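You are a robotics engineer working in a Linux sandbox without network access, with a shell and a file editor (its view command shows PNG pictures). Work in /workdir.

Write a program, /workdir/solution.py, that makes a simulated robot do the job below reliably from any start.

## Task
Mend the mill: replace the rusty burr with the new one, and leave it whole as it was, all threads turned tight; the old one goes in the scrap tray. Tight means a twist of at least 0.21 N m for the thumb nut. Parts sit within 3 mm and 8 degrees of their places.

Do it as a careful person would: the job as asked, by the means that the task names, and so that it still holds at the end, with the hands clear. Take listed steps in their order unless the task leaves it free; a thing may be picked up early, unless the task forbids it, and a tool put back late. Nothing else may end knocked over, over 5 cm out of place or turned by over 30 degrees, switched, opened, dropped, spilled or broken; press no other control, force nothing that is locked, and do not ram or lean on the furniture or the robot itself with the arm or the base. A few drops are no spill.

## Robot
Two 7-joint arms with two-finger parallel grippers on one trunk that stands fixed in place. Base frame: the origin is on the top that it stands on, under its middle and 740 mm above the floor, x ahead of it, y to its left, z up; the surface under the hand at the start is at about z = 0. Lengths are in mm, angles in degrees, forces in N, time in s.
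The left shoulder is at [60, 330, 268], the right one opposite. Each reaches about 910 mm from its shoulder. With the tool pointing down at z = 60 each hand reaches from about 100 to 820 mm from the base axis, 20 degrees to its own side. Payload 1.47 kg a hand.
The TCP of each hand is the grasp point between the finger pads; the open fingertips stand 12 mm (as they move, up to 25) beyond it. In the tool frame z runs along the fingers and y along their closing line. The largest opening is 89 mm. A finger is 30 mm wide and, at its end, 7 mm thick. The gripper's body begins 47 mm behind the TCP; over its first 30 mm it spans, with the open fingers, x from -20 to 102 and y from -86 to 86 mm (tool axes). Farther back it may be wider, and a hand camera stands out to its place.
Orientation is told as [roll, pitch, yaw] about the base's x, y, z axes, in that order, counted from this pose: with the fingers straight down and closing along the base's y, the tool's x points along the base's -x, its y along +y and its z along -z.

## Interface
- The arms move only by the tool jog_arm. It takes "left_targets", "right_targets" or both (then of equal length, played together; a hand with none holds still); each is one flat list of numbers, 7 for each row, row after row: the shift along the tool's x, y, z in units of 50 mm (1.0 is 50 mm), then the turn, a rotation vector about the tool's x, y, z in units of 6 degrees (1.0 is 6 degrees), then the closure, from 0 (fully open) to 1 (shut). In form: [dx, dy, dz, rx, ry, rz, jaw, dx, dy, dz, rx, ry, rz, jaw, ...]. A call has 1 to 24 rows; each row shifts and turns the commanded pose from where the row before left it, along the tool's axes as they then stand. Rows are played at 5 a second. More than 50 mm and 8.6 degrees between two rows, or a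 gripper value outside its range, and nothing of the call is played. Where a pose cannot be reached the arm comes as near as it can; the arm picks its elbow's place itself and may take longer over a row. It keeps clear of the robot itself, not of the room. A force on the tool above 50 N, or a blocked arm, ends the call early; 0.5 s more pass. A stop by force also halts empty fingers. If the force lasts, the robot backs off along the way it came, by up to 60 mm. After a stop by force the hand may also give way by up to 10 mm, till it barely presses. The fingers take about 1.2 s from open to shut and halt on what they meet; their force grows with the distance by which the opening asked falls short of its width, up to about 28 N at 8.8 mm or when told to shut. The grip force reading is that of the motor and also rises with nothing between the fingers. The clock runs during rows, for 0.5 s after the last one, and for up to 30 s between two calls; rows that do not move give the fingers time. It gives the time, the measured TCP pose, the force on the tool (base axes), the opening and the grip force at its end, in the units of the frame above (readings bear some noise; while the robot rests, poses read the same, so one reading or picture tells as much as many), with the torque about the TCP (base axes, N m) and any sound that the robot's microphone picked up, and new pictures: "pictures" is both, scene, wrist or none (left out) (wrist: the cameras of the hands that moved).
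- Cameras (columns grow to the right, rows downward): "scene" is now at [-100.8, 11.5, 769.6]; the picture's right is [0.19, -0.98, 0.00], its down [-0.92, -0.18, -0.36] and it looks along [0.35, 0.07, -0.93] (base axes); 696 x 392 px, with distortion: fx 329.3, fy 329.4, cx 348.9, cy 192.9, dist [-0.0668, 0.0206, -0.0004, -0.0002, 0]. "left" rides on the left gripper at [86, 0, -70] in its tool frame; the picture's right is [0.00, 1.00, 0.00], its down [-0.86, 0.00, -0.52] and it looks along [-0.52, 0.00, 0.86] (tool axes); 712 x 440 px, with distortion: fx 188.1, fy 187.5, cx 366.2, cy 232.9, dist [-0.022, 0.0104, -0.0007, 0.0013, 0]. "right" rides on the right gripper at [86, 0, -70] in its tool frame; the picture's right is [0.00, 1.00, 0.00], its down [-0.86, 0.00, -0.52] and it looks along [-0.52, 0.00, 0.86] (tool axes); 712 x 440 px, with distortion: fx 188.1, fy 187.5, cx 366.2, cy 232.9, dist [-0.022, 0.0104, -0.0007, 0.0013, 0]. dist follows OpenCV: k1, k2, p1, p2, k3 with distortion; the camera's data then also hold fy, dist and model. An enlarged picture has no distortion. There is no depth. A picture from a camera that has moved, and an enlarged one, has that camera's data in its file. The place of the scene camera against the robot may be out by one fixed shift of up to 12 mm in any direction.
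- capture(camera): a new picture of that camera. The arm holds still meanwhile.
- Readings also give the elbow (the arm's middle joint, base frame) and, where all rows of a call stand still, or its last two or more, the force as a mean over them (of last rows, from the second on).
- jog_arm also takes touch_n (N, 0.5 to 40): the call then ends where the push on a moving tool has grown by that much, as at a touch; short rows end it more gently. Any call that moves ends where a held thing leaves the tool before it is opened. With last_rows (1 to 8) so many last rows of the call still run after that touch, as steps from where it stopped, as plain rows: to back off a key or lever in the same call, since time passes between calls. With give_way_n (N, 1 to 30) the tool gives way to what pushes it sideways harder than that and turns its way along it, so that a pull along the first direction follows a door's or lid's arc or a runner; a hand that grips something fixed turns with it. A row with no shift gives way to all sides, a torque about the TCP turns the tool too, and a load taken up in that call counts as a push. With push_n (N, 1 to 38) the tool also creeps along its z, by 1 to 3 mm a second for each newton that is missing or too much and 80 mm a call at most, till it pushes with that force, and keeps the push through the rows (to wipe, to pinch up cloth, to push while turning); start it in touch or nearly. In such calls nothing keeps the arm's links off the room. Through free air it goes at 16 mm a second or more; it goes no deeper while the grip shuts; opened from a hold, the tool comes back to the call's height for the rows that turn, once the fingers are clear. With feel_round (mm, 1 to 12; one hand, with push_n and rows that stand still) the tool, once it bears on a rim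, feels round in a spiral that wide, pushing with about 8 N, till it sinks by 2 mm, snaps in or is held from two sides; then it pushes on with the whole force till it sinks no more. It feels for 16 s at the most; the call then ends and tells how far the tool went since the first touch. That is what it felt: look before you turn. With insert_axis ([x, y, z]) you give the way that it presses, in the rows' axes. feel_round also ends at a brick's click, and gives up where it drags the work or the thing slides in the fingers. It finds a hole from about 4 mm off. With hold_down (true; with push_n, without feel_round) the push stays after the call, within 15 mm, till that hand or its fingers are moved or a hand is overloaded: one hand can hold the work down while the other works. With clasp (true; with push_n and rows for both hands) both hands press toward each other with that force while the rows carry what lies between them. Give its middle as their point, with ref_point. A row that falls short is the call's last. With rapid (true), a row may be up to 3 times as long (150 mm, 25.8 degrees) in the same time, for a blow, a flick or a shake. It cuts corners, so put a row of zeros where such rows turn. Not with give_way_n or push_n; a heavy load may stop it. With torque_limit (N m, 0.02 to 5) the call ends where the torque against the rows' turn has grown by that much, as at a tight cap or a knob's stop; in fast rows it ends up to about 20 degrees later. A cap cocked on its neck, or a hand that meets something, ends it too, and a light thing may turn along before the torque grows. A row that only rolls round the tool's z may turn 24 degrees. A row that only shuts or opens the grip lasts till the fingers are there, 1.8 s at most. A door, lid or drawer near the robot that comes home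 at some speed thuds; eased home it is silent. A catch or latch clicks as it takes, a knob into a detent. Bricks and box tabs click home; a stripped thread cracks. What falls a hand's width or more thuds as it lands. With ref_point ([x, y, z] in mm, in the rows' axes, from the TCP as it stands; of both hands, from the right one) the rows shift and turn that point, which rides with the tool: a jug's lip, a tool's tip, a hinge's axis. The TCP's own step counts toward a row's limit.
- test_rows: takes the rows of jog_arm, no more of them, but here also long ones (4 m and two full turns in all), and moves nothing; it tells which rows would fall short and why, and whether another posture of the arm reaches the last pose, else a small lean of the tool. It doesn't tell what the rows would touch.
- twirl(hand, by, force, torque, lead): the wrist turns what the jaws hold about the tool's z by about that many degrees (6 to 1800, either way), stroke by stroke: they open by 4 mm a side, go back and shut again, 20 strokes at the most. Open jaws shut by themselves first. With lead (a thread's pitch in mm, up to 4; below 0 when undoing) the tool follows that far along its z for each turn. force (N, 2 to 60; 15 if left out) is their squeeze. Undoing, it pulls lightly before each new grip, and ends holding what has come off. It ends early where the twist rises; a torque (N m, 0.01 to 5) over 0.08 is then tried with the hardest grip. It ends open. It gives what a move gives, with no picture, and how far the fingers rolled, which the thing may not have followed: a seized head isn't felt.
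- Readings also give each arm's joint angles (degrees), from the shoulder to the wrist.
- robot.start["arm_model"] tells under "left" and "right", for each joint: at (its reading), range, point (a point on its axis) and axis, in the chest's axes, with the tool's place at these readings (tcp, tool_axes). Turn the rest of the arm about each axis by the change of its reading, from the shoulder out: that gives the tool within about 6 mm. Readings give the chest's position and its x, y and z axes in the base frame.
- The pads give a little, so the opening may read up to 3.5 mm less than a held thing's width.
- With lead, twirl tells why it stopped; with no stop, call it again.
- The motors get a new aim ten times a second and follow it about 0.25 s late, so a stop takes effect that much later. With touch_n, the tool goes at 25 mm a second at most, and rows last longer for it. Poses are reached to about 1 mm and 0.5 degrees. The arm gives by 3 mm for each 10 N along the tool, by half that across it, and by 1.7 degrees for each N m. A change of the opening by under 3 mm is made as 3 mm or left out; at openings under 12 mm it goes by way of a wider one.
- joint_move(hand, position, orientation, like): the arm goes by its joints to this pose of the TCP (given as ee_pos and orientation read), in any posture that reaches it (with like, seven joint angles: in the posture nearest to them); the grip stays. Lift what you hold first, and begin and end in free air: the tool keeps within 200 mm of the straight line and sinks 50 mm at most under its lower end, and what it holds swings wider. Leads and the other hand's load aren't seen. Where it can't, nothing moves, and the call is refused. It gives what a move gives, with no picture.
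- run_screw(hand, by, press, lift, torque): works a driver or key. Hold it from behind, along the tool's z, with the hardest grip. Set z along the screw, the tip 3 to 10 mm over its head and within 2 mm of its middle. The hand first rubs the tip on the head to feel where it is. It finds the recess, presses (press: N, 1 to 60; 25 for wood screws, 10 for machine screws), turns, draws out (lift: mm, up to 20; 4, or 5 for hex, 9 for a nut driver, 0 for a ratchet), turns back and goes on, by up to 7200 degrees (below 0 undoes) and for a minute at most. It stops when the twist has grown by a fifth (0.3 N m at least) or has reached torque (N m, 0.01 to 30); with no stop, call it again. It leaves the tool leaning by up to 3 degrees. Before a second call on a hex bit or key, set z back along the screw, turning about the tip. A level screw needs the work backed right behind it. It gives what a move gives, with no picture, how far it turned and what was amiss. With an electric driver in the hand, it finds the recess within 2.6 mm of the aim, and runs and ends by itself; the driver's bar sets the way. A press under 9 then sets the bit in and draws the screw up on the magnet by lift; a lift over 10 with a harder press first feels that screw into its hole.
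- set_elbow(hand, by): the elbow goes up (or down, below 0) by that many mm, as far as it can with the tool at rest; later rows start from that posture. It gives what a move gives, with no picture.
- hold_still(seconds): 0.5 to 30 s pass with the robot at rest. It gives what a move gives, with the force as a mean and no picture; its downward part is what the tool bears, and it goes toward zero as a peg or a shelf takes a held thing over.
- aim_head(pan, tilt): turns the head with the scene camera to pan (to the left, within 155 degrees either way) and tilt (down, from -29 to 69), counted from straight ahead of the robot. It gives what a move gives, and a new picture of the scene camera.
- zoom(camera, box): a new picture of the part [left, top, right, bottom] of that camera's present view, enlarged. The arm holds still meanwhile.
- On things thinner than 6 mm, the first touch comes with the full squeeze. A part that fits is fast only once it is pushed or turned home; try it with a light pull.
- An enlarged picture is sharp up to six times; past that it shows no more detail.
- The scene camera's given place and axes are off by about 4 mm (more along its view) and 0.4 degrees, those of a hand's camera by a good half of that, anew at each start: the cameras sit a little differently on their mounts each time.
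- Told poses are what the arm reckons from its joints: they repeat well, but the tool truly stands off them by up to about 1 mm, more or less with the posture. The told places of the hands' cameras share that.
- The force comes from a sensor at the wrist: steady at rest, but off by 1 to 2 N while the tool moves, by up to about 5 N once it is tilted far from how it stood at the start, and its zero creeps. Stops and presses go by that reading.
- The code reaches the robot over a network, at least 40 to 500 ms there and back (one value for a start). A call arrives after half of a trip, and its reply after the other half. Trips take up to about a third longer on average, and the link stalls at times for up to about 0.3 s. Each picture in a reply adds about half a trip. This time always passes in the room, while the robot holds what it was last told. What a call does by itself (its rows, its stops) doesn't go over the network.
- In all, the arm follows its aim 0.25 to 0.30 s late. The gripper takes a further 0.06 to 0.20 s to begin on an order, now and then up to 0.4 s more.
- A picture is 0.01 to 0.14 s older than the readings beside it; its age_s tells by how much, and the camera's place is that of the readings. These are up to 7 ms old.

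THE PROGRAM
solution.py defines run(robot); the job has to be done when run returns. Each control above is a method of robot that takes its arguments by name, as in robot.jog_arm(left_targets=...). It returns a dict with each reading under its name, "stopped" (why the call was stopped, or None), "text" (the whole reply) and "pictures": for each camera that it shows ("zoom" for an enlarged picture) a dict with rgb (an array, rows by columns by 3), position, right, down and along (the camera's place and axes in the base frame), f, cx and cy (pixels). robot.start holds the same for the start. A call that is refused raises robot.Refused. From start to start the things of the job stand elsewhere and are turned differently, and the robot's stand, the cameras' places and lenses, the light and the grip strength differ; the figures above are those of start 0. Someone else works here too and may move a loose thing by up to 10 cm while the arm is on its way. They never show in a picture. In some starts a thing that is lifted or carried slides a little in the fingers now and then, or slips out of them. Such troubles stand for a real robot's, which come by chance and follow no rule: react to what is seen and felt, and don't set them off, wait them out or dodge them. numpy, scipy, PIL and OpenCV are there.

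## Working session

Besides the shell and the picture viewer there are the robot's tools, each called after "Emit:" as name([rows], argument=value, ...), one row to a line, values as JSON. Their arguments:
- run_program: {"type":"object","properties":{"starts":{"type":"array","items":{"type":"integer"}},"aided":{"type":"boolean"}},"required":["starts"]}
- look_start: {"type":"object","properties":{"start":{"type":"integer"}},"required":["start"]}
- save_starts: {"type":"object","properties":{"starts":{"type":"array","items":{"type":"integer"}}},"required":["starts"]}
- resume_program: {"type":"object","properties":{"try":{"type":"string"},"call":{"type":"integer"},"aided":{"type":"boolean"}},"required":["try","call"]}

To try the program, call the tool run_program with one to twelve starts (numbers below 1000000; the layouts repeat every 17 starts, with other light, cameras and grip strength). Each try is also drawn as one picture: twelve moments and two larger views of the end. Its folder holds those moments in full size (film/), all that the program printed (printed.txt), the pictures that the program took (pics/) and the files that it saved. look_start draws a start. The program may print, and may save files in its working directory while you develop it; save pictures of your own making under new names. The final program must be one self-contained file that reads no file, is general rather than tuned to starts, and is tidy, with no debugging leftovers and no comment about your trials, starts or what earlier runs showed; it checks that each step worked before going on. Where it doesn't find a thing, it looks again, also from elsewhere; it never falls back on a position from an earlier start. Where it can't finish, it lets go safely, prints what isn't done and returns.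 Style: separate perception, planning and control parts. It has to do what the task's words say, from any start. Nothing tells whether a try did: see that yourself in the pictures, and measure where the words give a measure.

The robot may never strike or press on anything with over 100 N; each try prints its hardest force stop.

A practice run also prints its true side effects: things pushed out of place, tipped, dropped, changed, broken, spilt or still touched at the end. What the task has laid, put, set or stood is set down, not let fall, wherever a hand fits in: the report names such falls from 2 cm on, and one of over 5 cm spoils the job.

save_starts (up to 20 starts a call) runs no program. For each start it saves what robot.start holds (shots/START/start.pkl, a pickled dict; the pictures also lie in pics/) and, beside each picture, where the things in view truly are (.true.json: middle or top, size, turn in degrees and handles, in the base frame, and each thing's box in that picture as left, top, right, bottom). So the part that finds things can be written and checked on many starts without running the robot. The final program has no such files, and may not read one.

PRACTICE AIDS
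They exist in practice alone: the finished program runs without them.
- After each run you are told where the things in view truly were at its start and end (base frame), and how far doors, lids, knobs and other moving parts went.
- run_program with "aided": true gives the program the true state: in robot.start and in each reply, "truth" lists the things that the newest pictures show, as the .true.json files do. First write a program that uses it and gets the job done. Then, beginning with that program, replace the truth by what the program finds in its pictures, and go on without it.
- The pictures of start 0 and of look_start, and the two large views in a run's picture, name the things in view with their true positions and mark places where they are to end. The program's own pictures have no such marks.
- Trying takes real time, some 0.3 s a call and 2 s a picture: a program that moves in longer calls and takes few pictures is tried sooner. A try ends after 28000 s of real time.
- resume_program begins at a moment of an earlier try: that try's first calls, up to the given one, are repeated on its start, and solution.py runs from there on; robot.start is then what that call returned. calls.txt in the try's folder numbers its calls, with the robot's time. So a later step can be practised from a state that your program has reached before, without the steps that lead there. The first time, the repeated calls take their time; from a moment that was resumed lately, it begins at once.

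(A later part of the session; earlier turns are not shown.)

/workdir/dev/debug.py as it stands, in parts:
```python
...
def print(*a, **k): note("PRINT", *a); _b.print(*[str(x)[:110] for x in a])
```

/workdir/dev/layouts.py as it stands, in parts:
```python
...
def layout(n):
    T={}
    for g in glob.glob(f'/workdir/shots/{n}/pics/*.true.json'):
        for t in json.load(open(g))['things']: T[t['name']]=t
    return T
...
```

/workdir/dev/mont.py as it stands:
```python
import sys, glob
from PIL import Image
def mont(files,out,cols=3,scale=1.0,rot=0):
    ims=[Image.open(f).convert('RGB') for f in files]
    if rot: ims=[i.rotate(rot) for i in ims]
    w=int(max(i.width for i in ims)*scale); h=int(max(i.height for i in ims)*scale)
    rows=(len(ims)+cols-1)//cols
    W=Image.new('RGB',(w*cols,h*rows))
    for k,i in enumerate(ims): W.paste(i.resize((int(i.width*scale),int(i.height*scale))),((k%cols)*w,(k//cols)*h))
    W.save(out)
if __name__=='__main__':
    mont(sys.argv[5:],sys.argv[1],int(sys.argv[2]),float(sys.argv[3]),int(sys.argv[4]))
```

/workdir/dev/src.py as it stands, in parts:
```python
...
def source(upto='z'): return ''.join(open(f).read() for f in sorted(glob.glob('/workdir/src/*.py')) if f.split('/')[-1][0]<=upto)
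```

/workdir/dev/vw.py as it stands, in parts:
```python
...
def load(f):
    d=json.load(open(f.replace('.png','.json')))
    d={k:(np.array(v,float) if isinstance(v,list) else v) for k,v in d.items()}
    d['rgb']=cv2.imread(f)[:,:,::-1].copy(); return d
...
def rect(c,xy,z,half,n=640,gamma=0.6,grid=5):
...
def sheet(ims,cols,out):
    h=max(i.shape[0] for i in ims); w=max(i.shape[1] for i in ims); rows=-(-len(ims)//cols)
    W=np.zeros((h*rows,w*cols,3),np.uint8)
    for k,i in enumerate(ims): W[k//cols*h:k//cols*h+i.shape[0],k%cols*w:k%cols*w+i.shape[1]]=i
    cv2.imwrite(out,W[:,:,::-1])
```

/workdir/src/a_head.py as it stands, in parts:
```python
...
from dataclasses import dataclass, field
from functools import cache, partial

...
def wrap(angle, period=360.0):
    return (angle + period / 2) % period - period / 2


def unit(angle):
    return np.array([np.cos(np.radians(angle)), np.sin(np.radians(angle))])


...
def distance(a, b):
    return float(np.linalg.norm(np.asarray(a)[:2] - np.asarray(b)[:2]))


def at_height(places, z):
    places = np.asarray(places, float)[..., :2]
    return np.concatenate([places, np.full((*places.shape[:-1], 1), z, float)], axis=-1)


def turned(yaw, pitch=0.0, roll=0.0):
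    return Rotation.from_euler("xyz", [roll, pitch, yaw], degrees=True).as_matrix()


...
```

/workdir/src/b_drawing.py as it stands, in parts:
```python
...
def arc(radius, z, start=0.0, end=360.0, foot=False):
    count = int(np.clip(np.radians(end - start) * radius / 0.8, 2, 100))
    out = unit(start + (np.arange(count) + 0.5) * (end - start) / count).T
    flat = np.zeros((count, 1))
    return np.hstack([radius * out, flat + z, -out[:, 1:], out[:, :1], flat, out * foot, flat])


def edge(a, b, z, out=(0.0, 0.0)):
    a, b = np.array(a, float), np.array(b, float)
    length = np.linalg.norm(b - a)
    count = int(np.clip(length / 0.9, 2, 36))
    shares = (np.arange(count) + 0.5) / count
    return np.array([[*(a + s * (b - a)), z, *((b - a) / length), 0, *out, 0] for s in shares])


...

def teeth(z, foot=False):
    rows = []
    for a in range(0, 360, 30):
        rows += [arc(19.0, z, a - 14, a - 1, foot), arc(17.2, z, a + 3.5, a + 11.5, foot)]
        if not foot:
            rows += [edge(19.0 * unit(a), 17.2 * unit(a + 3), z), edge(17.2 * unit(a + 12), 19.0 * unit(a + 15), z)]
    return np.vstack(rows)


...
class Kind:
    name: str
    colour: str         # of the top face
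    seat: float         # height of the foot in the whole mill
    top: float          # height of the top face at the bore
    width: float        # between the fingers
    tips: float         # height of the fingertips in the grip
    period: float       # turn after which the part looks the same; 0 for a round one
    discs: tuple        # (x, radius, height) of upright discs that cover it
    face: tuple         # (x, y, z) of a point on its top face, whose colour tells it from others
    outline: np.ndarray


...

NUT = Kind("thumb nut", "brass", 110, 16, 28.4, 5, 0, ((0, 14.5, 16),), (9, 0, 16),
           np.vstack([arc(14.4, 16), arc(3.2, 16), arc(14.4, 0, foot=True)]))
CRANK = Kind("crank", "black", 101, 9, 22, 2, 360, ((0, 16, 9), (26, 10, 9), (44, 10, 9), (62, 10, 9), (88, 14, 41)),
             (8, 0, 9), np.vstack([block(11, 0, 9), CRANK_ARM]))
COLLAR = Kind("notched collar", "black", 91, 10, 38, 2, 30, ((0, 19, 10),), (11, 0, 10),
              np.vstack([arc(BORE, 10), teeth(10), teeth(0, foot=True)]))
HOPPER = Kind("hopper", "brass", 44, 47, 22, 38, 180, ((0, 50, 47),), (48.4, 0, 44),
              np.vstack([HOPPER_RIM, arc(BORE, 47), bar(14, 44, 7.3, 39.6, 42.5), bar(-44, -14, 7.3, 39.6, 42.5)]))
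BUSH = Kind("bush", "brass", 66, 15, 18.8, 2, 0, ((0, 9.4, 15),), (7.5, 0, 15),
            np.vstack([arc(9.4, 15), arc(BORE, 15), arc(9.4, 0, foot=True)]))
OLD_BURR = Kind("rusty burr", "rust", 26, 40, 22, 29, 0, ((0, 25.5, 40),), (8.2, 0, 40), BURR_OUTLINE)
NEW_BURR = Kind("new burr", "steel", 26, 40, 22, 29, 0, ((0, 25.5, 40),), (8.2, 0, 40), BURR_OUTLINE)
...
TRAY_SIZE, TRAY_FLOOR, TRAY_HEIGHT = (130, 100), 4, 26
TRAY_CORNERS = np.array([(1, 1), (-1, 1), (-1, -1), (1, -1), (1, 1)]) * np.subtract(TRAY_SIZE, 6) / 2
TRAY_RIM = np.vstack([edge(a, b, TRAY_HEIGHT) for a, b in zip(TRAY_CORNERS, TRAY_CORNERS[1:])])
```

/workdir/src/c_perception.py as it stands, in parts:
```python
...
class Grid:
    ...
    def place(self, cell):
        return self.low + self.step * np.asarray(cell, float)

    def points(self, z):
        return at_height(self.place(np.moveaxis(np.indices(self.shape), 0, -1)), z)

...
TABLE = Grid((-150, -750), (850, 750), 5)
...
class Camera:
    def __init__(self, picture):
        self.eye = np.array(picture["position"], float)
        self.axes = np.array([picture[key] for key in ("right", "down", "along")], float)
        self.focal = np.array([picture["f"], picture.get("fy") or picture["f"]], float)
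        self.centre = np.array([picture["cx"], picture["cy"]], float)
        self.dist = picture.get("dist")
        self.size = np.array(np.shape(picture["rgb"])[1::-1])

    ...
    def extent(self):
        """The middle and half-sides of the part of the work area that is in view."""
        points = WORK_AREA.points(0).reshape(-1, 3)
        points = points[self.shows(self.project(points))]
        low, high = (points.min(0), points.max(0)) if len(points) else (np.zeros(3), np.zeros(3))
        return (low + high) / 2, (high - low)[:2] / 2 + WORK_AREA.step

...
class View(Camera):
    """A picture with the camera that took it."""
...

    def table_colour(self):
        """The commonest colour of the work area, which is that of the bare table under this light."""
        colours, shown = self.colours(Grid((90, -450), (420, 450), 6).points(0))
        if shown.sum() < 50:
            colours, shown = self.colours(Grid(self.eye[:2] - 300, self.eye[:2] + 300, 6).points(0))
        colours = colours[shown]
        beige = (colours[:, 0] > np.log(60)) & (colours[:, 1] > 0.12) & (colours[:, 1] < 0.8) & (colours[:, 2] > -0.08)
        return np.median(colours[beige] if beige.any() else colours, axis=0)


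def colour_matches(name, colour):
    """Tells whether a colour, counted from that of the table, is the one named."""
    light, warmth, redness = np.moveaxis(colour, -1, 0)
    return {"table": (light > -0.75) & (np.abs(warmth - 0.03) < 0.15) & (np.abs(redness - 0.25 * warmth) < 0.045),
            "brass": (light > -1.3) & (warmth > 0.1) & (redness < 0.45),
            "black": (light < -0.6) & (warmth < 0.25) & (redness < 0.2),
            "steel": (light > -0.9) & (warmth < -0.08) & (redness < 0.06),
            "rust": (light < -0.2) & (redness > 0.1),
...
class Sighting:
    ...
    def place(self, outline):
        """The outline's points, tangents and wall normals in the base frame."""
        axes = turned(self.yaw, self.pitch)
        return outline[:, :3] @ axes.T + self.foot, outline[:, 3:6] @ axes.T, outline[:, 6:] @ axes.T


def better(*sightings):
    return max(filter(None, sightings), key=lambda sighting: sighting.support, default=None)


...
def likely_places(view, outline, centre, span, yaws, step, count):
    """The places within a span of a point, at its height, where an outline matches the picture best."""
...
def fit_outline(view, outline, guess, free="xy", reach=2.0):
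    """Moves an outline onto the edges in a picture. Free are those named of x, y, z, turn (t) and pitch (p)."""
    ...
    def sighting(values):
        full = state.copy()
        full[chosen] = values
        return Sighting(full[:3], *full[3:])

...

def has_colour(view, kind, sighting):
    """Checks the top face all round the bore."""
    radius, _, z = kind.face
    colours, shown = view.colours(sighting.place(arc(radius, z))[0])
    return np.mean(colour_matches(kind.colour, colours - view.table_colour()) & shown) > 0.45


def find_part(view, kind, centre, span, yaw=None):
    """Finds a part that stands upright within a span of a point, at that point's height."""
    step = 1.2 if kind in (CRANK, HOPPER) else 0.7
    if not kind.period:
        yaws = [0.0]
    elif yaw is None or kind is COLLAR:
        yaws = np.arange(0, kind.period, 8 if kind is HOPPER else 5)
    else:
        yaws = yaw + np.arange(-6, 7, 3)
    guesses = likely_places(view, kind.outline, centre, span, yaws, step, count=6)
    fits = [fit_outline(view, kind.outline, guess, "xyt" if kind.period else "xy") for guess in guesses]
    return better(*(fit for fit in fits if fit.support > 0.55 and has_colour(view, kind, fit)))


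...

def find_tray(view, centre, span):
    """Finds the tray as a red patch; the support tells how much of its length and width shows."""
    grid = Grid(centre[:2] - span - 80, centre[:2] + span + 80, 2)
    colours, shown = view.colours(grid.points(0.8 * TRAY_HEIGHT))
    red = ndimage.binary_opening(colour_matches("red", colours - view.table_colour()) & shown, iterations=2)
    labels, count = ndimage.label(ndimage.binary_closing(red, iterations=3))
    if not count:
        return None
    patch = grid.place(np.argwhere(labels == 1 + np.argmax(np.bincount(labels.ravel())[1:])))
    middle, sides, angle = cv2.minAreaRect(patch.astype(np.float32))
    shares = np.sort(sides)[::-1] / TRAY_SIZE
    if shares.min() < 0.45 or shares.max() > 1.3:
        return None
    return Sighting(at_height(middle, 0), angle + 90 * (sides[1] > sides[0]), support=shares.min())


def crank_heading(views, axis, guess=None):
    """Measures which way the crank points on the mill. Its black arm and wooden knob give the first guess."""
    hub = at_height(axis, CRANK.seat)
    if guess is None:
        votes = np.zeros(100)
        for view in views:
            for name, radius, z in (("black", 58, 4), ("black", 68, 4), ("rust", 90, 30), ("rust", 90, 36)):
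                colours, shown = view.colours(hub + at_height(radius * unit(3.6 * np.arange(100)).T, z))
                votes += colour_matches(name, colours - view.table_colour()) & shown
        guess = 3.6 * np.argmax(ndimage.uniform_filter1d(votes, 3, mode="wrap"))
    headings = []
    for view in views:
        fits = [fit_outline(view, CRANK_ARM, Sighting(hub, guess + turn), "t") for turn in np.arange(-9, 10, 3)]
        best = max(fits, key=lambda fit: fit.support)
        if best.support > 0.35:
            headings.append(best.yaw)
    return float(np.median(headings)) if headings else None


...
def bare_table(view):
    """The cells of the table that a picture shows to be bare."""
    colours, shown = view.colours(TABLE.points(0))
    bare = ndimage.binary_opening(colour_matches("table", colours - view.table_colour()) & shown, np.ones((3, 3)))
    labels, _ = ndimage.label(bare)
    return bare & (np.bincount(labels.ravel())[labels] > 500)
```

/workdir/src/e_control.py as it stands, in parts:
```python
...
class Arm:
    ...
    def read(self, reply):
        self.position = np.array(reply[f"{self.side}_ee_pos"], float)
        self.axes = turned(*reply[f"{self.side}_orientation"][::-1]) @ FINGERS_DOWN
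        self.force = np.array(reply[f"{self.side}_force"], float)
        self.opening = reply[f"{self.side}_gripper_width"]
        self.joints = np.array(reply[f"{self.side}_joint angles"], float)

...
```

Emit:
run_program(starts=[9,10,11,12,13,14], aided=true)

```text
start 9: the program ran to its end; ended at 807 s after 451 calls; force stops 0; side effects: none; picture: runs/033_start9/film.png
truly, at the start (base frame, mm): new burr middle [249.0, 35.0, 20.0], turned 65.0 degrees; brass bush middle [212.0, -300.0, 74.0], turned -90.0 degrees; brass hopper middle [212.0, -300.0, 68.0], turned -90.0 degrees; notched collar middle [212.0, -300.0, 96.0], turned -90.0 degrees; mill crank middle [212.0, -345.0, 121.0], turned -90.0 degrees; thumb nut middle [212.0, -300.0, 118.0], turned -90.0 degrees; rusty burr middle [212.0, -300.0, 46.0], turned -90.0 degrees; scrap tray top [135.0, -113.0, 4.0], turned 147.0 degrees; leaflet middle [493.0, -260.0, 133.0], turned -100.0 degrees; scrap tray middle [135.0, -113.0, 13.0], turned 147.0 degrees
truly, at the end (base frame, mm): new burr middle [212.0, -301.0, 46.0], turned -3.0 degrees; brass bush middle [212.0, -301.0, 74.0], turned -90.0 degrees; brass hopper middle [212.0, -300.0, 68.0], turned -90.0 degrees; notched collar middle [212.0, -300.0, 96.0], turned -92.0 degrees; mill crank middle [211.0, -345.0, 121.0], turned -92.0 degrees; thumb nut middle [212.0, -300.0, 118.0], turned 100.0 degrees; rusty burr middle [135.0, -114.0, 24.0], turned -90.0 degrees; scrap tray top [135.0, -113.0, 4.0], turned 147.0 degrees; scrap tray middle [135.0, -113.0, 13.0], turned 147.0 degrees
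Setback: the new burr is not between the fingers
The mill is mended.

start 10: the program ran to its end; ended at 678 s after 444 calls; force stops 0; side effects: none; picture: runs/033_start10/film.png
truly, at the start (base frame, mm): new burr middle [278.0, -192.0, 20.0], turned -179.0 degrees; brass bush middle [262.0, -350.0, 74.0], turned -90.0 degrees; brass hopper middle [262.0, -350.0, 68.0], turned -90.0 degrees; notched collar middle [262.0, -350.0, 96.0], turned -90.0 degrees; mill crank middle [262.0, -395.0, 121.0], turned -90.0 degrees; thumb nut middle [262.0, -350.0, 118.0], turned -90.0 degrees; rusty burr middle [262.0, -350.0, 46.0], turned -90.0 degrees; scrap tray top [160.0, 25.0, 4.0], turned -179.0 degrees; leaflet middle [529.0, -116.0, 133.0], turned -102.0 degrees
truly, at the end (base frame, mm): new burr middle [262.0, -350.0, 46.0], turned -151.0 degrees; brass bush middle [262.0, -350.0, 74.0], turned -90.0 degrees; brass hopper middle [262.0, -350.0, 68.0], turned -90.0 degrees; notched collar middle [262.0, -350.0, 96.0], turned -90.0 degrees; mill crank middle [261.0, -395.0, 121.0], turned -91.0 degrees; thumb nut middle [262.0, -350.0, 118.0], turned 113.0 degrees; rusty burr middle [179.0, 4.0, 24.0], turned -60.0 degrees; scrap tray top [161.0, 25.0, 4.0], turned -179.0 degrees; scrap tray middle [161.0, 25.0, 13.0], turned -179.0 degrees
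The mill is mended.

start 11: the program ran to its end; ended at 748 s after 504 calls; force stops 0; side effects: none; picture: runs/033_start11/film.png
truly, at the start (base frame, mm): new burr middle [269.0, 389.0, 20.0], turned 144.0 degrees; brass hopper middle [150.0, 62.0, 68.0], turned -135.0 degrees; notched collar middle [150.0, 62.0, 96.0], turned -135.0 degrees; mill crank middle [118.0, 30.0, 121.0], turned -135.0 degrees; thumb nut middle [150.0, 62.0, 118.0], turned -135.0 degrees; rusty burr middle [150.0, 62.0, 46.0], turned -135.0 degrees; scrap tray top [250.0, 183.0, 4.0], turned -55.0 degrees; leaflet middle [500.0, 63.0, 133.0], turned -125.0 degrees; scrap tray middle [250.0, 183.0, 13.0], turned -55.0 degrees
truly, at the end (base frame, mm): new burr middle [149.0, 63.0, 46.0], turned 161.0 degrees; brass bush middle [150.0, 62.0, 74.0], turned -140.0 degrees; brass hopper middle [150.0, 62.0, 68.0], turned -135.0 degrees; notched collar middle [150.0, 62.0, 96.0], turned -135.0 degrees; mill crank middle [118.0, 31.0, 121.0], turned -136.0 degrees; thumb nut middle [150.0, 62.0, 118.0], turned -83.0 degrees; rusty burr middle [252.0, 179.0, 24.0], turned -97.0 degrees; scrap tray top [250.0, 183.0, 4.0], turned -55.0 degrees; scrap tray middle [250.0, 183.0, 13.0], turned -55.0 degrees; leaflet middle [500.0, 63.0, 133.0], turned -125.0 degrees
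The mill is mended.

start 12: the program ran to its end; ended at 780 s after 444 calls; force stops 0; side effects: none; picture: runs/033_start12/film.png
truly, at the start (base frame, mm): new burr middle [200.0, -107.0, 20.0], turned 157.0 degrees; brass bush middle [262.0, -250.0, 74.0], turned -90.0 degrees; brass hopper middle [262.0, -250.0, 68.0], turned -90.0 degrees; notched collar middle [262.0, -250.0, 96.0], turned -90.0 degrees; mill crank middle [262.0, -295.0, 121.0], turned -90.0 degrees; thumb nut middle [262.0, -250.0, 118.0], turned -90.0 degrees; rusty burr middle [262.0, -250.0, 46.0], turned -90.0 degrees; scrap tray top [209.0, 107.0, 4.0], turned -62.0 degrees; leaflet middle [597.0, -162.0, 133.0], turned -91.0 degrees; scrap tray middle [209.0, 107.0, 13.0], turned -62.0 degrees
truly, at the end (base frame, mm): new burr middle [262.0, -250.0, 46.0], turned 129.0 degrees; brass bush middle [262.0, -249.0, 74.0], turned -82.0 degrees; brass hopper middle [263.0, -250.0, 68.0], turned -99.0 degrees; notched collar middle [262.0, -250.0, 96.0], turned -92.0 degrees; mill crank middle [260.0, -295.0, 121.0], turned -92.0 degrees; thumb nut middle [262.0, -250.0, 118.0], turned 110.0 degrees; rusty burr middle [215.0, 108.0, 24.0], turned -59.0 degrees; scrap tray top [209.0, 107.0, 4.0], turned -62.0 degrees; scrap tray middle [209.0, 107.0, 13.0], turned -62.0 degrees
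The mill is mended.

start 13: the program ran to its end; ended at 755 s after 463 calls; force stops 0; side effects: none; picture: runs/033_start13/film.png
truly, at the start (base frame, mm): new burr middle [229.0, 327.0, 20.0], turned -177.0 degrees; brass hopper middle [150.0, 62.0, 68.0], turned -135.0 degrees; notched collar middle [150.0, 62.0, 96.0], turned -135.0 degrees; mill crank middle [118.0, 30.0, 121.0], turned -135.0 degrees; thumb nut middle [150.0, 62.0, 118.0], turned -135.0 degrees; rusty burr middle [150.0, 62.0, 46.0], turned -135.0 degrees; scrap tray top [306.0, 227.0, 4.0], turned -117.0 degrees; leaflet middle [521.0, 35.0, 133.0], turned -126.0 degrees; scrap tray middle [306.0, 227.0, 13.0], turned -117.0 degrees
truly, at the end (base frame, mm): new burr middle [150.0, 62.0, 46.0], turned -103.0 degrees; brass hopper middle [150.0, 62.0, 68.0], turned -137.0 degrees; notched collar middle [150.0, 62.0, 96.0], turned -135.0 degrees; mill crank middle [118.0, 31.0, 121.0], turned -137.0 degrees; thumb nut middle [150.0, 62.0, 118.0], turned -25.0 degrees; rusty burr middle [307.0, 230.0, 24.0], turned -144.0 degrees; scrap tray top [306.0, 227.0, 4.0], turned -117.0 degrees; leaflet middle [521.0, 35.0, 133.0], turned -126.0 degrees; scrap tray middle [306.0, 227.0, 13.0], turned -117.0 degrees
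The mill is mended.

start 14: the program ran to its end; ended at 1027 s after 542 calls; force stops 0; side effects: none; picture: runs/033_start14/film.png
truly, at the start (base frame, mm): new burr middle [110.0, -7.0, 20.0], turned -101.0 degrees; brass hopper middle [262.0, -250.0, 68.0], turned -90.0 degrees; notched collar middle [262.0, -250.0, 96.0], turned -90.0 degrees; mill crank middle [262.0, -295.0, 121.0], turned -90.0 degrees; thumb nut middle [262.0, -250.0, 118.0], turned -90.0 degrees; rusty burr middle [262.0, -250.0, 46.0], turned -90.0 degrees; scrap tray top [189.0, 155.0, 4.0], turned -124.0 degrees; leaflet middle [493.0, 1.0, 133.0], turned -78.0 degrees
truly, at the end (base frame, mm): new burr middle [263.0, -250.0, 46.0], turned -97.0 degrees; brass hopper middle [263.0, -250.0, 68.0], turned -90.0 degrees; notched collar middle [262.0, -249.0, 96.0], turned -91.0 degrees; mill crank middle [424.0, -341.0, 13.0], turned 106.0 degrees; thumb nut middle [201.0, -120.0, 8.0], turned 131.0 degrees; rusty burr middle [188.0, 156.0, 24.0], turned 31.0 degrees; scrap tray top [189.0, 155.0, 4.0], turned -124.0 degrees
Setback: stopped in row 20 (right hand): the held thing left the tool; the commanded pose is now the measured one
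Setback: the crank is not where it was
Setback: the crank is not where it was
Setback: the crank is not where it was
Setback: the crank is not where it was
Setback: the crank is not where it was
Setback: the crank is not where it was
Setback: the crank is not where it was
Setback: the crank is not where it was
Not done: put on the crank; screw the thumb nut tight; check the tray
```

```bash
cd /workdir; for s in 9 10 11 12 13 14; do echo "--- $s"; grep -E "STOP|lost|mill (left|right)|seat |over |felt|align|!!|sticks|REFUSED|fastened" runs/033_start$s/log.txt | sed -E 's/notched |thumb |new //; s/\[[0-9]+ (c[0-9]+)\]/\1/' | cut -c1-100 | awk '/ over /{o=$0; sub(/.*\[/,"[",o); next} {print $0, (/ seat /?o:"")}' | head -22; done; grep -E "TRUE|twist" runs/033_start9/log.txt | tail -26 | cut -c1-100
```

```text
--- 9
c37 mill right [ 211.93 -300.45    0.  ] [-1.22 -0.72  3.16] 0.24 5 (-294.30 -54.30) 
c56 mill right [ 212.06 -300.47    0.  ] [0.48 0.03 0.  ] 0.11 5 (-294.30 -54.30) 
c239 seat burr True [ 0.36 -0.13  0.3 ] [ 0.9  1.1 -2.4] [-0.14 -0.33]
c261 seat bush True [ 0.11 -0.27  0.1 ] [0.6 1.3 0.6] [ 0.01 -0.07]
c283 seat hopper True [0.11 0.04 0.6 ] [ 1.1  0.6 -2.2] [0.11 0.14]
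c286 align hopper (44.00 0.54) -0.68 
c308 seat collar True [-0.21 -0.13 -0.1 ] [ 1.1  0.6 -0.3] [-0.41  0.67]
c311 align collar (91.12 0.78) 0.14 
c332 seat crank True [0.22 0.02 0.1 ] [ 0.6  0.5 -0.1] [0.22 0.12]
c354 seat nut True [ 0.18  0.07 -0.09] [ 1.   1.5 -0.5] [ 0.48 -0.33]
c442 fastened ((109.73 0.79) (109.15 0.61) (109.67 0.64)) -1.70 
--- 10
c37 mill right [ 261.71 -349.94    0.  ] [-1.34 -1.17  0.68] 0.07 5 (49.00 289.00) 
c56 mill right [ 261.8  -350.05    0.  ] [0.65 0.34 0.  ] 0.08 5 (49.00 289.00) 
c232 seat burr True [0.04 0.44 0.  ] [ 0.2  0.1 -1.8] [0.24 0.74]
c254 seat bush True [ 0.34 -0.13  0.1 ] [-0.3 -0.2  0.4] [ 0.24 -0.13]
c276 seat hopper True [0.33 0.26 0.  ] [-0.7 -0.3  0.7] [ 0.03 -0.14]
c279 align hopper (44.19 0.45) 0.45 
c300 seat collar True [ 0.45 -0.11 -0.  ] [-0.2 -0.2  0.5] [-0.05 -0.51]
c303 align collar (90.61 0.82) 0.30 
c324 seat crank True [ 0.18 -0.5   5.6 ] [ 0.  -0.7 -1.3] [0.08 0.  ]
c325   STOP stopped in row 12 (right hand): it sank and bears again, or is held from two sides; the  
c325 felt [-0.12 -1.    0.  ] [0.3 0.7 0.1] 
c347 seat nut True [-0.1   0.06  0.1 ] [-0.2 -0.2  0.4] [ 0.   -0.44]
c435 fastened ((109.49 0.74) (109.56 0.60) (109.47 0.78)) -1.08 
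--- 11
c48 mill left [149.79  62.75   0.  ] [ 1.2  -2.03 -0.26] 0.28 5 (-296.81 -146.81) 
c67 mill left [149.65  62.75   0.  ] [-0.29 -0.31 -0.  ] 0.13 5 (-296.81 -146.81) 
c259 seat burr True [ 0.32 -0.25 27.6 ] [-1.6 -0.2 -1.5] [ 0.32 -0.05]
c260   STOP stopped in row 12 (left hand): it sank and bears again, or is held from two sides; the c 
c260 felt [-0.78  0.45 -0.3 ] [-0.8 -0.6  0.4] 
c283 seat bush True [ 0.18 -0.23 -0.2 ] [-1.   0.2  0.5] [0.48 0.07]
c305 seat hopper True [ 0.4  -0.26 -0.  ] [-1.  -0.5 -1. ] [-0.3  -0.46]
c308 align hopper (43.96 0.68) 0.69 
c330 seat collar True [ 0.15 -0.29  0.5 ] [-1.7  0.1  0.2] [ 0.25 -0.09]
c333 align collar (91.41 0.53) 0.73 
c355 seat crank True [-0.03  0.16  0.5 ] [-2.1  0.2  0.6] [-0.33  0.46]
c377 seat nut True [-0.08 -0.05 -0.2 ] [-1.7 -0.6  0. ] [0.12 0.05]
c495 fastened ((110.17 0.57) (110.17 0.68) (110.14 0.75)) -1.31 
--- 12
c37 mill right [ 262.11 -250.09    0.  ] [ 0.31 -1.59  1.85] 0.16 5 (-283.76 -43.76) 
c56 mill right [ 262.03 -249.93    0.  ] [-0.01 -0.22  0.  ] 0.17 5 (-283.76 -43.76) 
c221 seat burr True [ 0.34 -0.31  0.3 ] [-0.1 -0.1 -1.2] [-0.16 -0.11]
c242 seat bush True [ 0.75 -0.18 32.5 ] [-0.1  0.1 -0.3] [ 0.65 -0.58]
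c243   STOP stopped in row 12 (right hand): it sank and bears again, or is held from two sides; the  
c243 felt [-0.65  0.32  0.  ] [ 0.4 -1.2  0.6] 
c265 seat hopper True [ 0.47 -0.1  -0.1 ] [-0.4  0.1  1.2] [-0.03 -0.4 ]
c268 align hopper (43.90 0.42) 8.41 
c273 align hopper None 0 
c294 seat collar True [0.96 0.15 0.7 ] [-0.4  0.1  0.7] [ 1.46 -0.05]
c297 align collar (90.49 0.63) -4.43 
c302 align collar (90.58 0.62) -0.08 
c323 seat crank True [ 0.47 -0.15  5.5 ] [ 0.2 -0.4 -0.6] [ 0.17 -0.05]
c324   STOP stopped in row 12 (right hand): it sank and bears again, or is held from two sides; the  
c324 felt [-0.33 -1.15 -0.  ] [-0.1  1.   0.7] 
c346 seat nut True [-0.07  0.03  0.  ] [0.  0.3 0.9] [-0.17 -0.17]
c434 fastened ((109.91 0.77) (109.97 0.73) (110.10 0.75)) -2.33 
--- 13
c40 mill right [149.7   62.05   0.  ] [0.67 0.81 0.45] 0.12 5 (-227.77 -17.77) 
c60 mill right [149.76  61.97   0.  ] [-0.24 -0.19 -0.  ] 0.04 5 (-227.77 -17.77) 
c237 seat burr True [ 0.21  0.08 -0.  ] [ 0.   0.3 -0.5] [0.01 0.08]
c260 seat bush True [-0.02  0.32  0.1 ] [-0.5 -0.1  0.9] [-0.02  0.12]
c283 seat hopper True [0.6  0.25 2.9 ] [-0.1  0.4 -1.3] [ 1.   -0.15]
c284   STOP stopped in row 12 (right hand): it sank and bears again, or is held from two sides; the  
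c284 felt [ 0.2  -0.65  2.4 ] [-0.7  0.8  1.3] 
c285 felt [ 0.6  -0.35  1.  ] [-4.   1.9  6.5] 
c288 align hopper (44.50 0.48) -2.92 
c310 seat collar True [0.26 0.49 0.1 ] [-0.2  0.3  1.1] [0.46 0.09]
c313 align collar (91.18 0.58) -1.38 
c335 seat crank True [ 0.06  0.05 -0.  ] [-0.7 -0.1  1. ] [ 0.46 -0.05]
c358 seat nut True [ 0.42  0.11 -0.  ] [-0.1  0.8  0.6] [-0.18 -0.19]
c453 fastened ((110.09 0.54) (109.87 0.78) (110.44 0.71)) -1.42 
--- 14
c37 mill right [ 262.01 -250.06    0.  ] [ 2.04  0.43 -1.86] 0.24 5 (-283.28 -43.28) 
c56 mill right [ 261.89 -249.9     0.  ] [ 0.18  0.22 -0.  ] 0.07 5 (-283.28 -43.28) 
c131   STOP stopped in row 20 (right hand): the held thing left the tool; the commanded pose is now  
c132 lost crank [ 339.21 -400.34  134.4 ] 
c245 seat burr True [ 0.38 -0.05  0.5 ] [ 0.2 -0.1 -1.6] [ 0.68 -0.15]
c267 seat bush True [ 0.45 -0.02  0.2 ] [-0.1 -0.1  0.8] [ 0.35 -0.42]
c289 seat hopper True [ 0.44 -0.18 -0.1 ] [0.1 0.3 0.6] [-0.26 -0.38]
c292 align hopper (44.36 0.47) -0.77 
c313 seat collar True [-0.06  0.28 -0.5 ] [ 0.1 -0.2  0.9] [0.84 0.18]
c316 align collar (90.50 0.69) 0.44 
[192 c111] twist -240.00 False 2160.00 28.10 [ 0.1  0.5 -0.1]
[634 c356]    TRUE nut0 ((212.00 -300.00 124.00) 141.00)
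[643 c361] twist 240.00 False 1920.00 28.10 [ 1.7  0.3 -0.7]
[643 c362]    TRUE nut ((212.00 -300.00 123.00) -99.00)
[654 c367] twist 240.00 False 1680.00 28.10 [ 1.6  0.6 -0.5]
[654 c368]    TRUE nut ((212.00 -300.00 123.00) 21.00)
[665 c373] twist 240.00 False 1440.00 28.10 [ 0.6  0.5 -0.3]
[665 c374]    TRUE nut ((212.00 -300.00 122.00) 141.00)
[676 c379] twist 240.00 False 1200.00 28.10 [ 1.4  0.6 -0.5]
[676 c380]    TRUE nut ((212.00 -300.00 121.00) -100.00)
[687 c385] twist 240.00 False 960.00 28.10 [ 2.1  0.6 -0.3]
[687 c386]    TRUE nut ((212.00 -300.00 121.00) 20.00)
[698 c391] twist 240.00 False 720.00 28.10 [ 1.8  0.7 -0.5]
[698 c392]    TRUE nut ((212.00 -300.00 120.00) 140.00)
[708 c397] twist 240.00 False 480.00 28.10 [ 2.2 -0.6 -0.6]
[708 c398]    TRUE nut ((212.00 -300.00 119.00) -99.00)
[719 c403] twist 240.00 False 240.00 28.10 [1.6 0.1 0. ]
[719 c404]    TRUE nut ((212.00 -300.00 119.00) 21.00)
[738 c410] twist 240.00 False 0.00 28.10 [ 3.1  0.7 -4.9]
[738 c411]    TRUE nut ((212.00 -300.00 118.00) 141.00)
[750 c416] twist 28.90 True 0.00 28.10 [ 0.7  0.8 -0.2]
[750 c417]    TRUE nut ((212.00 -300.00 118.00) 112.00)
[763 c422] twist 60.00 False 0.00 28.80 [1.2 0.4 0.1]
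[763 c423]    TRUE nut ((212.00 -300.00 118.00) 101.00)
[776 c428] twist 60.00 False 0.00 28.80 [0.7 0.7 0.3]
[776 c429]    TRUE nut ((212.00 -300.00 118.00) 100.00)
```

```bash
cd /workdir; grep -E "burr" runs/033_start9/log.txt | cut -c1-130 | sed -n 4,14p; grep -E "tray|rusty" runs/033_start10/log.txt | cut -c1-130; cat > dev/pic.py <<'E'
import glob,re
def pics(run):
    """call number -> picture file"""
    fs=sorted(glob.glob(f'/workdir/runs/{run}/pics/*.png')); return {int(f.split('/')[-1].split('_')[0]):f for f in fs}
E
ls runs/033_start12/pics | grep png | tr '\n' ' ' | cut -c1-900; sed -n 266,274p runs/033_start12/calls.txt
```

```text
[375 c202] == next: put on the new burr
[381 c207] spot new burr ([248.95  35.38   0.  ] [ 5.74 10.31  0.  ] 0.00 0.88)
[390 c213] between new burr None
[390 c213] PRINT Setback: the new burr is not between the fingers
[399 c220] spot new burr ([256.97 -21.93   0.  ] [  8.02 -57.31   0.  ] 0.00 0.74)
[402 c224] spot new burr ([256.84 -21.88   0.  ] [-0.13  0.05  0.  ] 0.00 0.84)
[412 c230] between new burr ([-0.48  0.14  0.  ] 0.00 0.96)
[415 c233] between new burr ([-0.01  0.39  0.  ] 0.00 0.92)
[415 c233] lift new burr [-0.89  0.   54.1 ] -120.00
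[425 c237] over new burr [-0.14 -0.33]
[432 c239] seat new burr True [ 0.36 -0.13  0.3 ] [ 0.9  1.1 -2.4]
[286 c180] == next: put the rusty burr in the tray
[298 c187] lift rusty burr [-0.59  0.25 54.7 ] -90.00
[311 c194] tray ([158.2   9.6   0. ] 0.64)
[313 c198] tray ([158.22  10.36   0.  ] 0.61)
[315 c202] tray ([160.4    9.99   0.  ] 0.61)
[317 c206] tray ([157.96  11.49   0.  ] 0.59)
[324 c211] set down rusty burr [178.74   3.76  58.7  210.  ] True 0.40
[667 c435] == next: check the tray
[674 c440] tray ([132.03  23.57   0.  ] 0.69)
[676 c442] spot rusty burr ([179.86   4.2    4.  ] [1.42 0.58 0.  ] 60.30 0.88)
000_left.png 000_right.png 000_scene.png 009_scene.png 010_zoom.png 011_zoom.png 015_right.png 022_zoom.png 030_zoom.png 034_zoom.png 037_zoom.png 041_zoom.png 044_zoom.png 053_zoom.png 057_zoom.png 061_zoom.png 064_zoom.png 068_zoom.png 232_zoom.png 245_zoom.png 251_zoom.png 255_zoom.png 269_zoom.png 275_zoom.png 279_zoom.png 293_zoom.png 299_zoom.png 302_zoom.png 312_zoom.png 317_zoom.png 324_zoom.png 330_zoom.png 333_zoom.png 343_zoom.png 348_zoom.png 354_zoom.png 361_zoom.png 364_zoom.png 379_zoom.png 385_zoom.png 388_zoom.png 397_right.png 403_right.png 409_right.png 415_right.png 422_right.png 428_right.png 434_right.png 441_right.png 447_right.png 454_right.png 461_right.png 467_right.png 473_right.png 481_zoom.png 484_zoom.png 487_zoom.png 493_zoom.png 495_zoom.png 
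266 479.3 s jog_arm
267 480.6 s hold_still
268 480.8 s zoom
269 482.9 s jog_arm
270 484.3 s jog_arm
271 486.2 s jog_arm
272 487.5 s hold_still
273 487.8 s zoom
274 489.2 s jog_arm
```

```bash
cd /workdir; ls runs/033_start10/pics | grep png | tr '\n' ' ' | cut -c200-420; echo; a=$(ls runs/033_start10/pics/2[0-9][0-9]_zoom.png | head -1); b=$(ls runs/033_start10/pics/*_zoom.png | tail -2 | head -1); c=$(ls runs/033_start14/pics/1[5-7][0-9]_zoom.png | head -2); python3 dev/mont.py /tmp/m.png 2 0.9 0 $a $b runs/033_start12/pics/302_zoom.png runs/033_start12/pics/312_zoom.png $c; echo $a $b $c
```

```text
058_zoom.png 062_zoom.png 065_zoom.png 229_zoom.png 233_zoom.png 237_zoom.png 241_zoom.png 253_zoom.png 260_zoom.png 263_zoom.png 277_zoom.png 283_zoom.png 287_zoom.png 301_zoom.png 307_zoom.png 310_zoom.png 320_zoom.png 

runs/033_start10/pics/229_zoom.png runs/033_start10/pics/489_zoom.png runs/033_start14/pics/166_zoom.png runs/033_start14/pics/171_zoom.png
```

View /tmp/m.png

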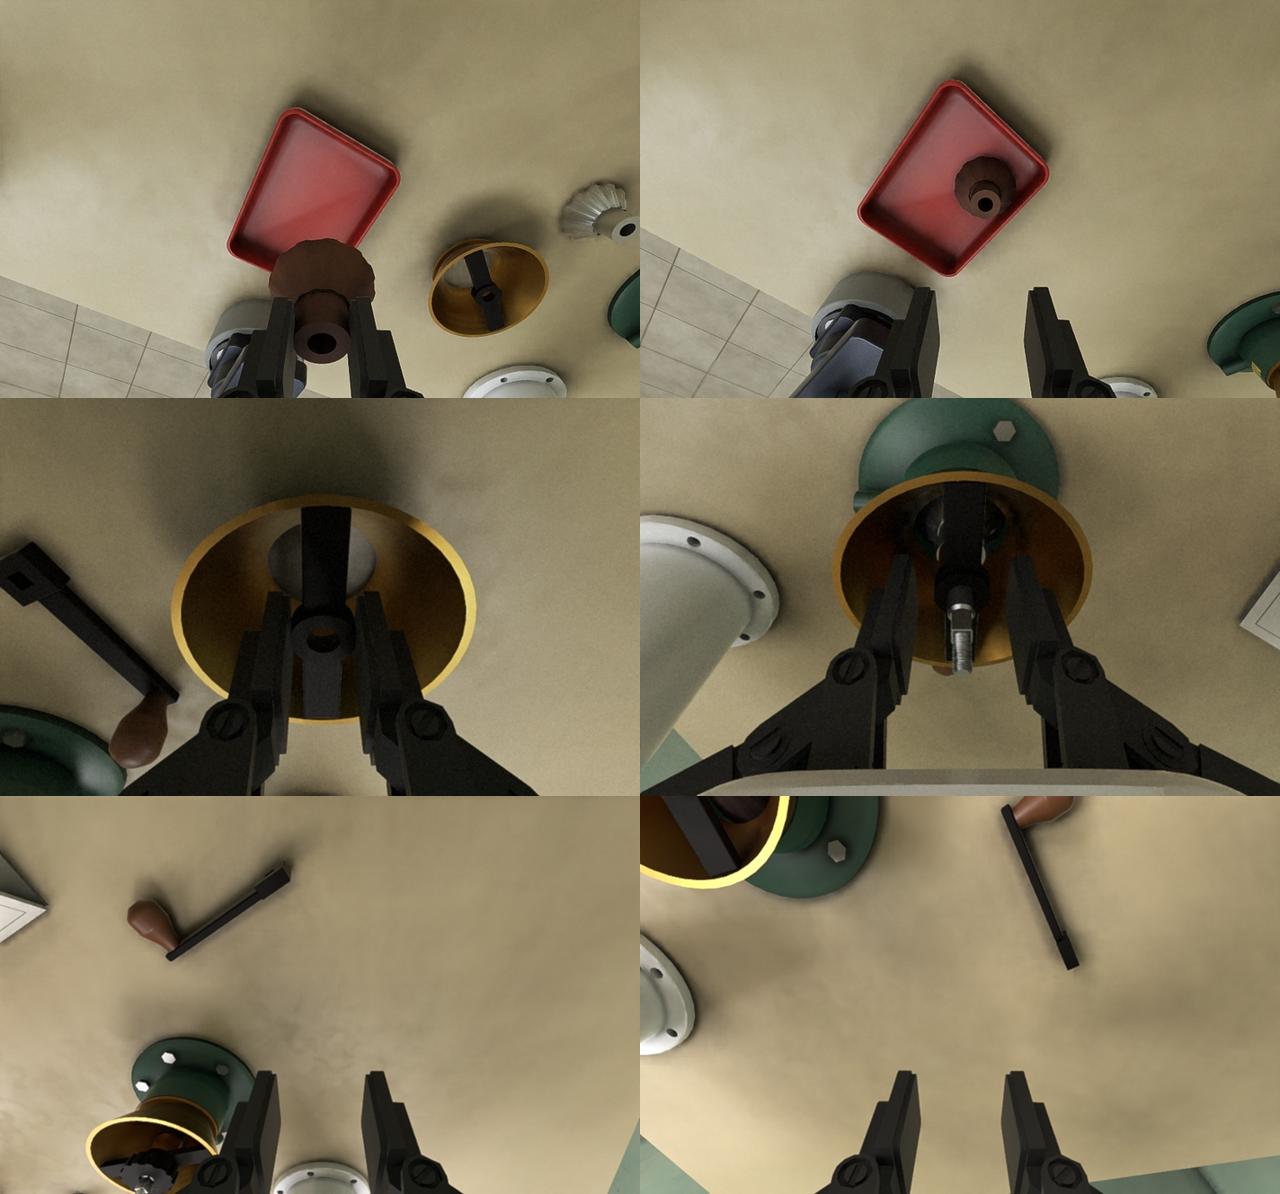

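```bash
cd /workdir; cat > dev/t6.py <<'E'
import sys; sys.path.insert(0,'/workdir/dev')
from vw import *
c=load('runs/033_start10/pics/489_zoom.png'); a=rect(c,(161,25),26,80,560,0.8,10)
c=load('runs/033_start14/pics/166_zoom.png'); b=rect(c,(424,-341),12,70,560,0.5,10)
c=load('runs/033_start12/pics/312_zoom.png'); d=rect(c,(262,-250),86.5,56,560,0.45,10)
c=load('runs/033_start12/pics/302_zoom.png'); 
import re
sheet([a,b,d],3,'/tmp/m.png')
E
python3 dev/t6.py
```

```text
(no output)
```

View /tmp/m.png

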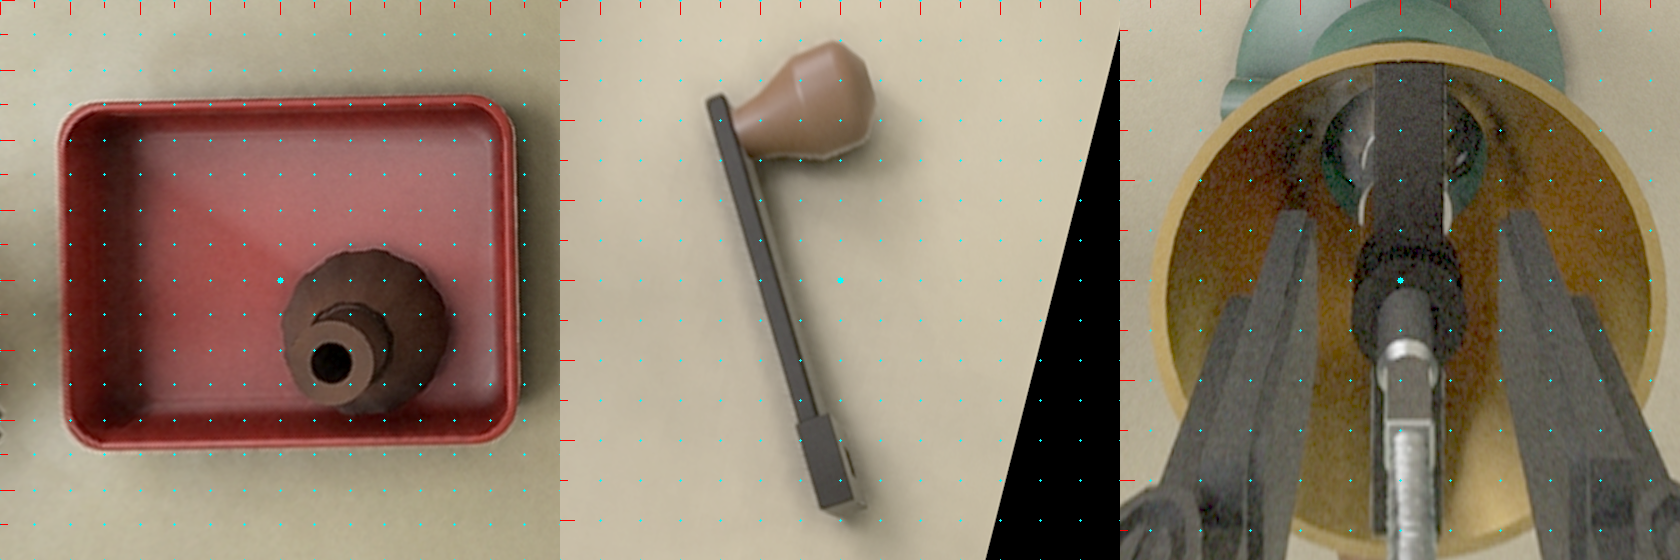

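```bash
cd /workdir; python3 - <<'E'
p='/workdir/src/b_drawing.py'; s=open(p).read()
a=s.index('TRAY_CORNERS =')
s=s[:a]+'''TRAY_OUTLINE = rectangle(65, 50, TRAY_HEIGHT)
TRAY_RIM = rectangle(63, 48, TRAY_HEIGHT)


'''
s=s.replace('''def teeth(''','''def rectangle(x, y, z, corner=10):
    return np.vstack([edge((corner - x, side * y), (x - corner, side * y), z) for side in (-1, 1)]
                     + [edge((side * x, corner - y), (side * x, y - corner), z) for side in (-1, 1)])


def teeth(''')
open(p,'w').write(s)
p='/workdir/src/c_perception.py'; s=open(p).read()
a=s.index('def find_tray('); b=s.index('def crank_heading')
s=s[:a]+'''def find_tray(view, centre, span):
    """Finds the tray by its red rim."""
    guesses = likely_places(view, TRAY_OUTLINE, at_height(centre, 0), span, np.arange(0, 180, 3), 1.6, count=6)
    fits = [fit_outline(view, TRAY_OUTLINE, guess, "xyzt", reach=3) for guess in guesses]
    fits = [fit for fit in fits if fit.support > 0.4 and abs(fit.foot[2]) < 40]
    return better(*(fit for fit in fits if view.share_in("red", fit.place(TRAY_RIM)[0]) > 0.5))


def bridge_heading(view, foot, guess):
    """Measures which way the hopper's black bridge lies across its brass bowl; None where that is not plain."""
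    headings = guess + np.arange(-25, 25.1, 0.5)
    along = np.concatenate([np.arange(-45, -19), np.arange(20, 46)])
    warmth = []
    for half in (5.8, 8.8):
        local = np.array([(x, side * half, 42) for x in along for side in (-1, 1)])
        warmth.append(view.colours(np.array([foot + local @ turned(heading).T for heading in headings]))[0][..., 1])
    contrast = ndimage.gaussian_filter1d(np.clip(warmth[1] - warmth[0], -0.5, 0.5).mean(1), 2)
    note("bridge", contrast.max())
    return float(headings[np.argmax(contrast)]) if contrast.max() > 0.12 else None


'''+s[b:]
a=s.index('def has_colour('); b=s.index('def find_part')
s=s[:a]+'''def has_colour(view, kind, sighting):
    """Checks the top face all round the bore."""
    return view.share_in(kind.colour, sighting.place(arc(*kind.face))[0]) > 0.45


'''+s[b:]
s=s.replace('''        return np.median(colours[beige] if beige.any() else colours, axis=0)
''','''        return np.median(colours[beige] if beige.any() else colours, axis=0)

    def has(self, name, points):
        """Tells which of these points show in a colour."""
        colours, shown = self.colours(points)
        return colour_matches(name, colours - self.table_colour) & shown

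    def share_in(self, name, points):
        return float(self.has(name, points).mean())
''')
s=s.replace("    def table_colour(self):","    @cached_property\n    def table_colour(self):")
s=s.replace('''                colours, shown = view.colours(hub + at_height(radius * unit(3.6 * np.arange(100)).T, z))
                votes += colour_matches(name, colours - view.table_colour()) & shown
''','''                votes += view.has(name, hub + at_height(radius * unit(3.6 * np.arange(100)).T, z))
''')
s=s.replace('''    colours, shown = view.colours(TABLE.points(0))
    bare = ndimage.binary_opening(colour_matches("table", colours - view.table_colour()) & shown, np.ones((3, 3)))
''','''    bare = ndimage.binary_opening(view.has("table", TABLE.points(0)), np.ones((3, 3)))
''')
open(p,'w').write(s)
p='/workdir/src/a_head.py'; s=open(p).read()
s=s.replace("cache, partial","cache, cached_property, partial"); open(p,'w').write(s)
p='/workdir/src/b_drawing.py'; s=open(p).read()
s=s.replace("# (x, y, z) of a point on its top face, whose colour tells it from others","# radius and height of a ring on its top face, whose colour tells it from others")
import re
for o,n in (("(9, 0, 16)","(9, 16)"),("(8, 0, 9)","(8, 9)"),("(11, 0, 10)","(11, 10)"),("(48.4, 0, 44)","(48.4, 44)"),("(7.5, 0, 15)","(7.5, 15)"),("(8.2, 0, 40)","(8.2, 40)")): s=s.replace(o,n)
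open(p,'w').write(s)
E
cat > dev/t7.py <<'E'
import sys; sys.path.insert(0,'/workdir/dev')
from src import source; from vw import load; from layouts import layout, xy
exec(source('c')); import glob,time,json
def note(*a): global last; last=a
np.set_printoptions(precision=1,suppress=True)
for r in sorted(glob.glob('runs/028_*')+glob.glob('runs/033_*')):
    n=int(r.split('start')[1]); T=layout(n%17); ax=xy(T['thumb nut']); tr=xy(T['scrap tray']); out=[]; tro=[]
    for f in sorted(glob.glob(r+'/pics/*_zoom.png')):
        e=np.array(json.load(open(f[:-3]+'json'))['position'])
        if abs(e[2]-177)<5 and distance(e,ax)<95:
            v=View(load(f)); h=bridge_heading(v,at_height(ax,44),T['mill crank']['yaw']); out.append((f[-12:-9],h and h-T['mill crank']['yaw'],round(float(last[1]),2)))
        elif (e[2]>700 and len(tro)<2) or (200<e[2]<300 and distance(e,tr)<115):
            v=View(load(f)); t=time.time(); s=find_tray(v,*v.extent()) if e[2]>700 else find_tray(v,tr+(30,-20),130)
            tro.append(f"{f[-12:-9]}:{s and (s.foot-at_height(tr,0))} {s and round(wrap(s.yaw-T['scrap tray']['yaw'],180))} {s and round(s.support,2)}".replace('None None None','-'))
    print(r[5:],out); print('    ',' | '.join(tro[:7]), round(time.time()-t,1))
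E
python3 dev/t7.py
```

```text
028_start3 [('341', -0.5, 0.25)]
     009:[20.6  1.  -7.4] 0 0.98 | 010:- | 033:- | 249:[-1.4  1.2 -8.9] 0 0.69 | 252:[ 2.3 -2.3 -8.6] 0 0.67 | 256:[ 2.4 -2.3 -8.5] 0 0.67 | 259:[ 2.4 -2.4 -8.6] 0 0.65 0.4
028_start4 [('286', 0.0, 0.35)]
     010:[ 21.    1.7 -11.7] 0 0.91 | 011:[ 21.    1.8 -11.8] 0 0.94 | 200:[-2.6 -0.7 -6.1] 0 0.64 | 203:- | 206:- | 210:[ 33.8  17.3 -11.9] 0 0.4 | 483:[-1.8 -0.6 -3.4] 0 0.65 0.4
028_start5 [('295', -4.0, 0.27), ('299', 0.5, 0.24)]
     009:[-7.3 15.6  8.8] -1 0.53 | 010:- | 199:[-4.3 -4.7 -6.7] 0 0.77 | 609:[-3.3 -3.1 -8.4] 0 0.68 | 610:[-3.1 -3.  -8.8] 0 0.67 0.4
028_start7 [('327', -5.0, 0.23), ('331', 1.0, 0.24)]
     009:[ 2.4 -2.4  6.4] 0 0.8 | 010:- | 200:[ 1.2 -4.5 -8.5] 1 0.74 | 475:[-0.5  0.2 -1.9] 1 0.7 | 476:[ 0.4 -0.5 -7.6] 0 0.69 0.4
033_start10 [('320', 0.5, 0.33)]
     010:[ 18.5  -5.1 -18.8] 0 0.93 | 011:[ 18.4  -5.  -18.8] 0 0.96 | 229:[ 4.7  2.6 -6. ] 0 0.63 | 233:[5.5 1.9 1. ] 1 0.74 | 237:[5.2 2.1 1.4] 1 0.72 | 241:[5.8 1.9 2.3] 0 0.64 | 301:- 0.4
033_start11 [('351', 0.0, 0.35)]
     009:[ 5.2 -2.6 -8.9] 0 0.98 | 010:- | 055:- | 076:- | 272:[-4.5 -0.7 -8.7] 0 0.63 | 547:- | 552:[-2.2  0.   0.3] 0 0.76 0.4
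033_start12 [('312', 1.5, 0.25), ('317', -5.0, 0.27)]
     010:[ 6.3 14.6 -8.9] 0 0.99 | 011:- | 232:[-0.7 -5.  -9.1] 0 0.69 | 493:[ 0.5 -4.3 -3.5] 0 0.95 | 495:[ 2.3 -3.3 -8.3] 0 0.72 0.5
033_start13 [('331', -2.0, 0.29)]
     009:[ 5.4  0.9 -4.3] 0 0.85 | 010:- | 245:[-1.1 -3.9 -7.1] 0 0.74 | 258:- | 510:[ 1.4 -0.6 -3.6] -1 0.74 | 512:[ 1.6 -0.6 -3.2] 0 0.72 0.5
033_start14 [('334', -0.5, 0.33)]
     009:[ 16.6   0.8 -12.2] 0 0.97 | 010:- | 254:[ 1.5  1.5 -7.2] 0 0.84 0.7
033_start9 [('329', 4.0, 0.23)]
     009:- | 010:[  4.9 -12.9 -23.6] 1 0.77 | 233:[ 4.2  1.  -1.6] 0 0.62 | 498:[ 3.3 -1.  -1.9] 0 0.86 | 501:[ 3.2 -1.  -2.1] 0 0.76 0.5
```

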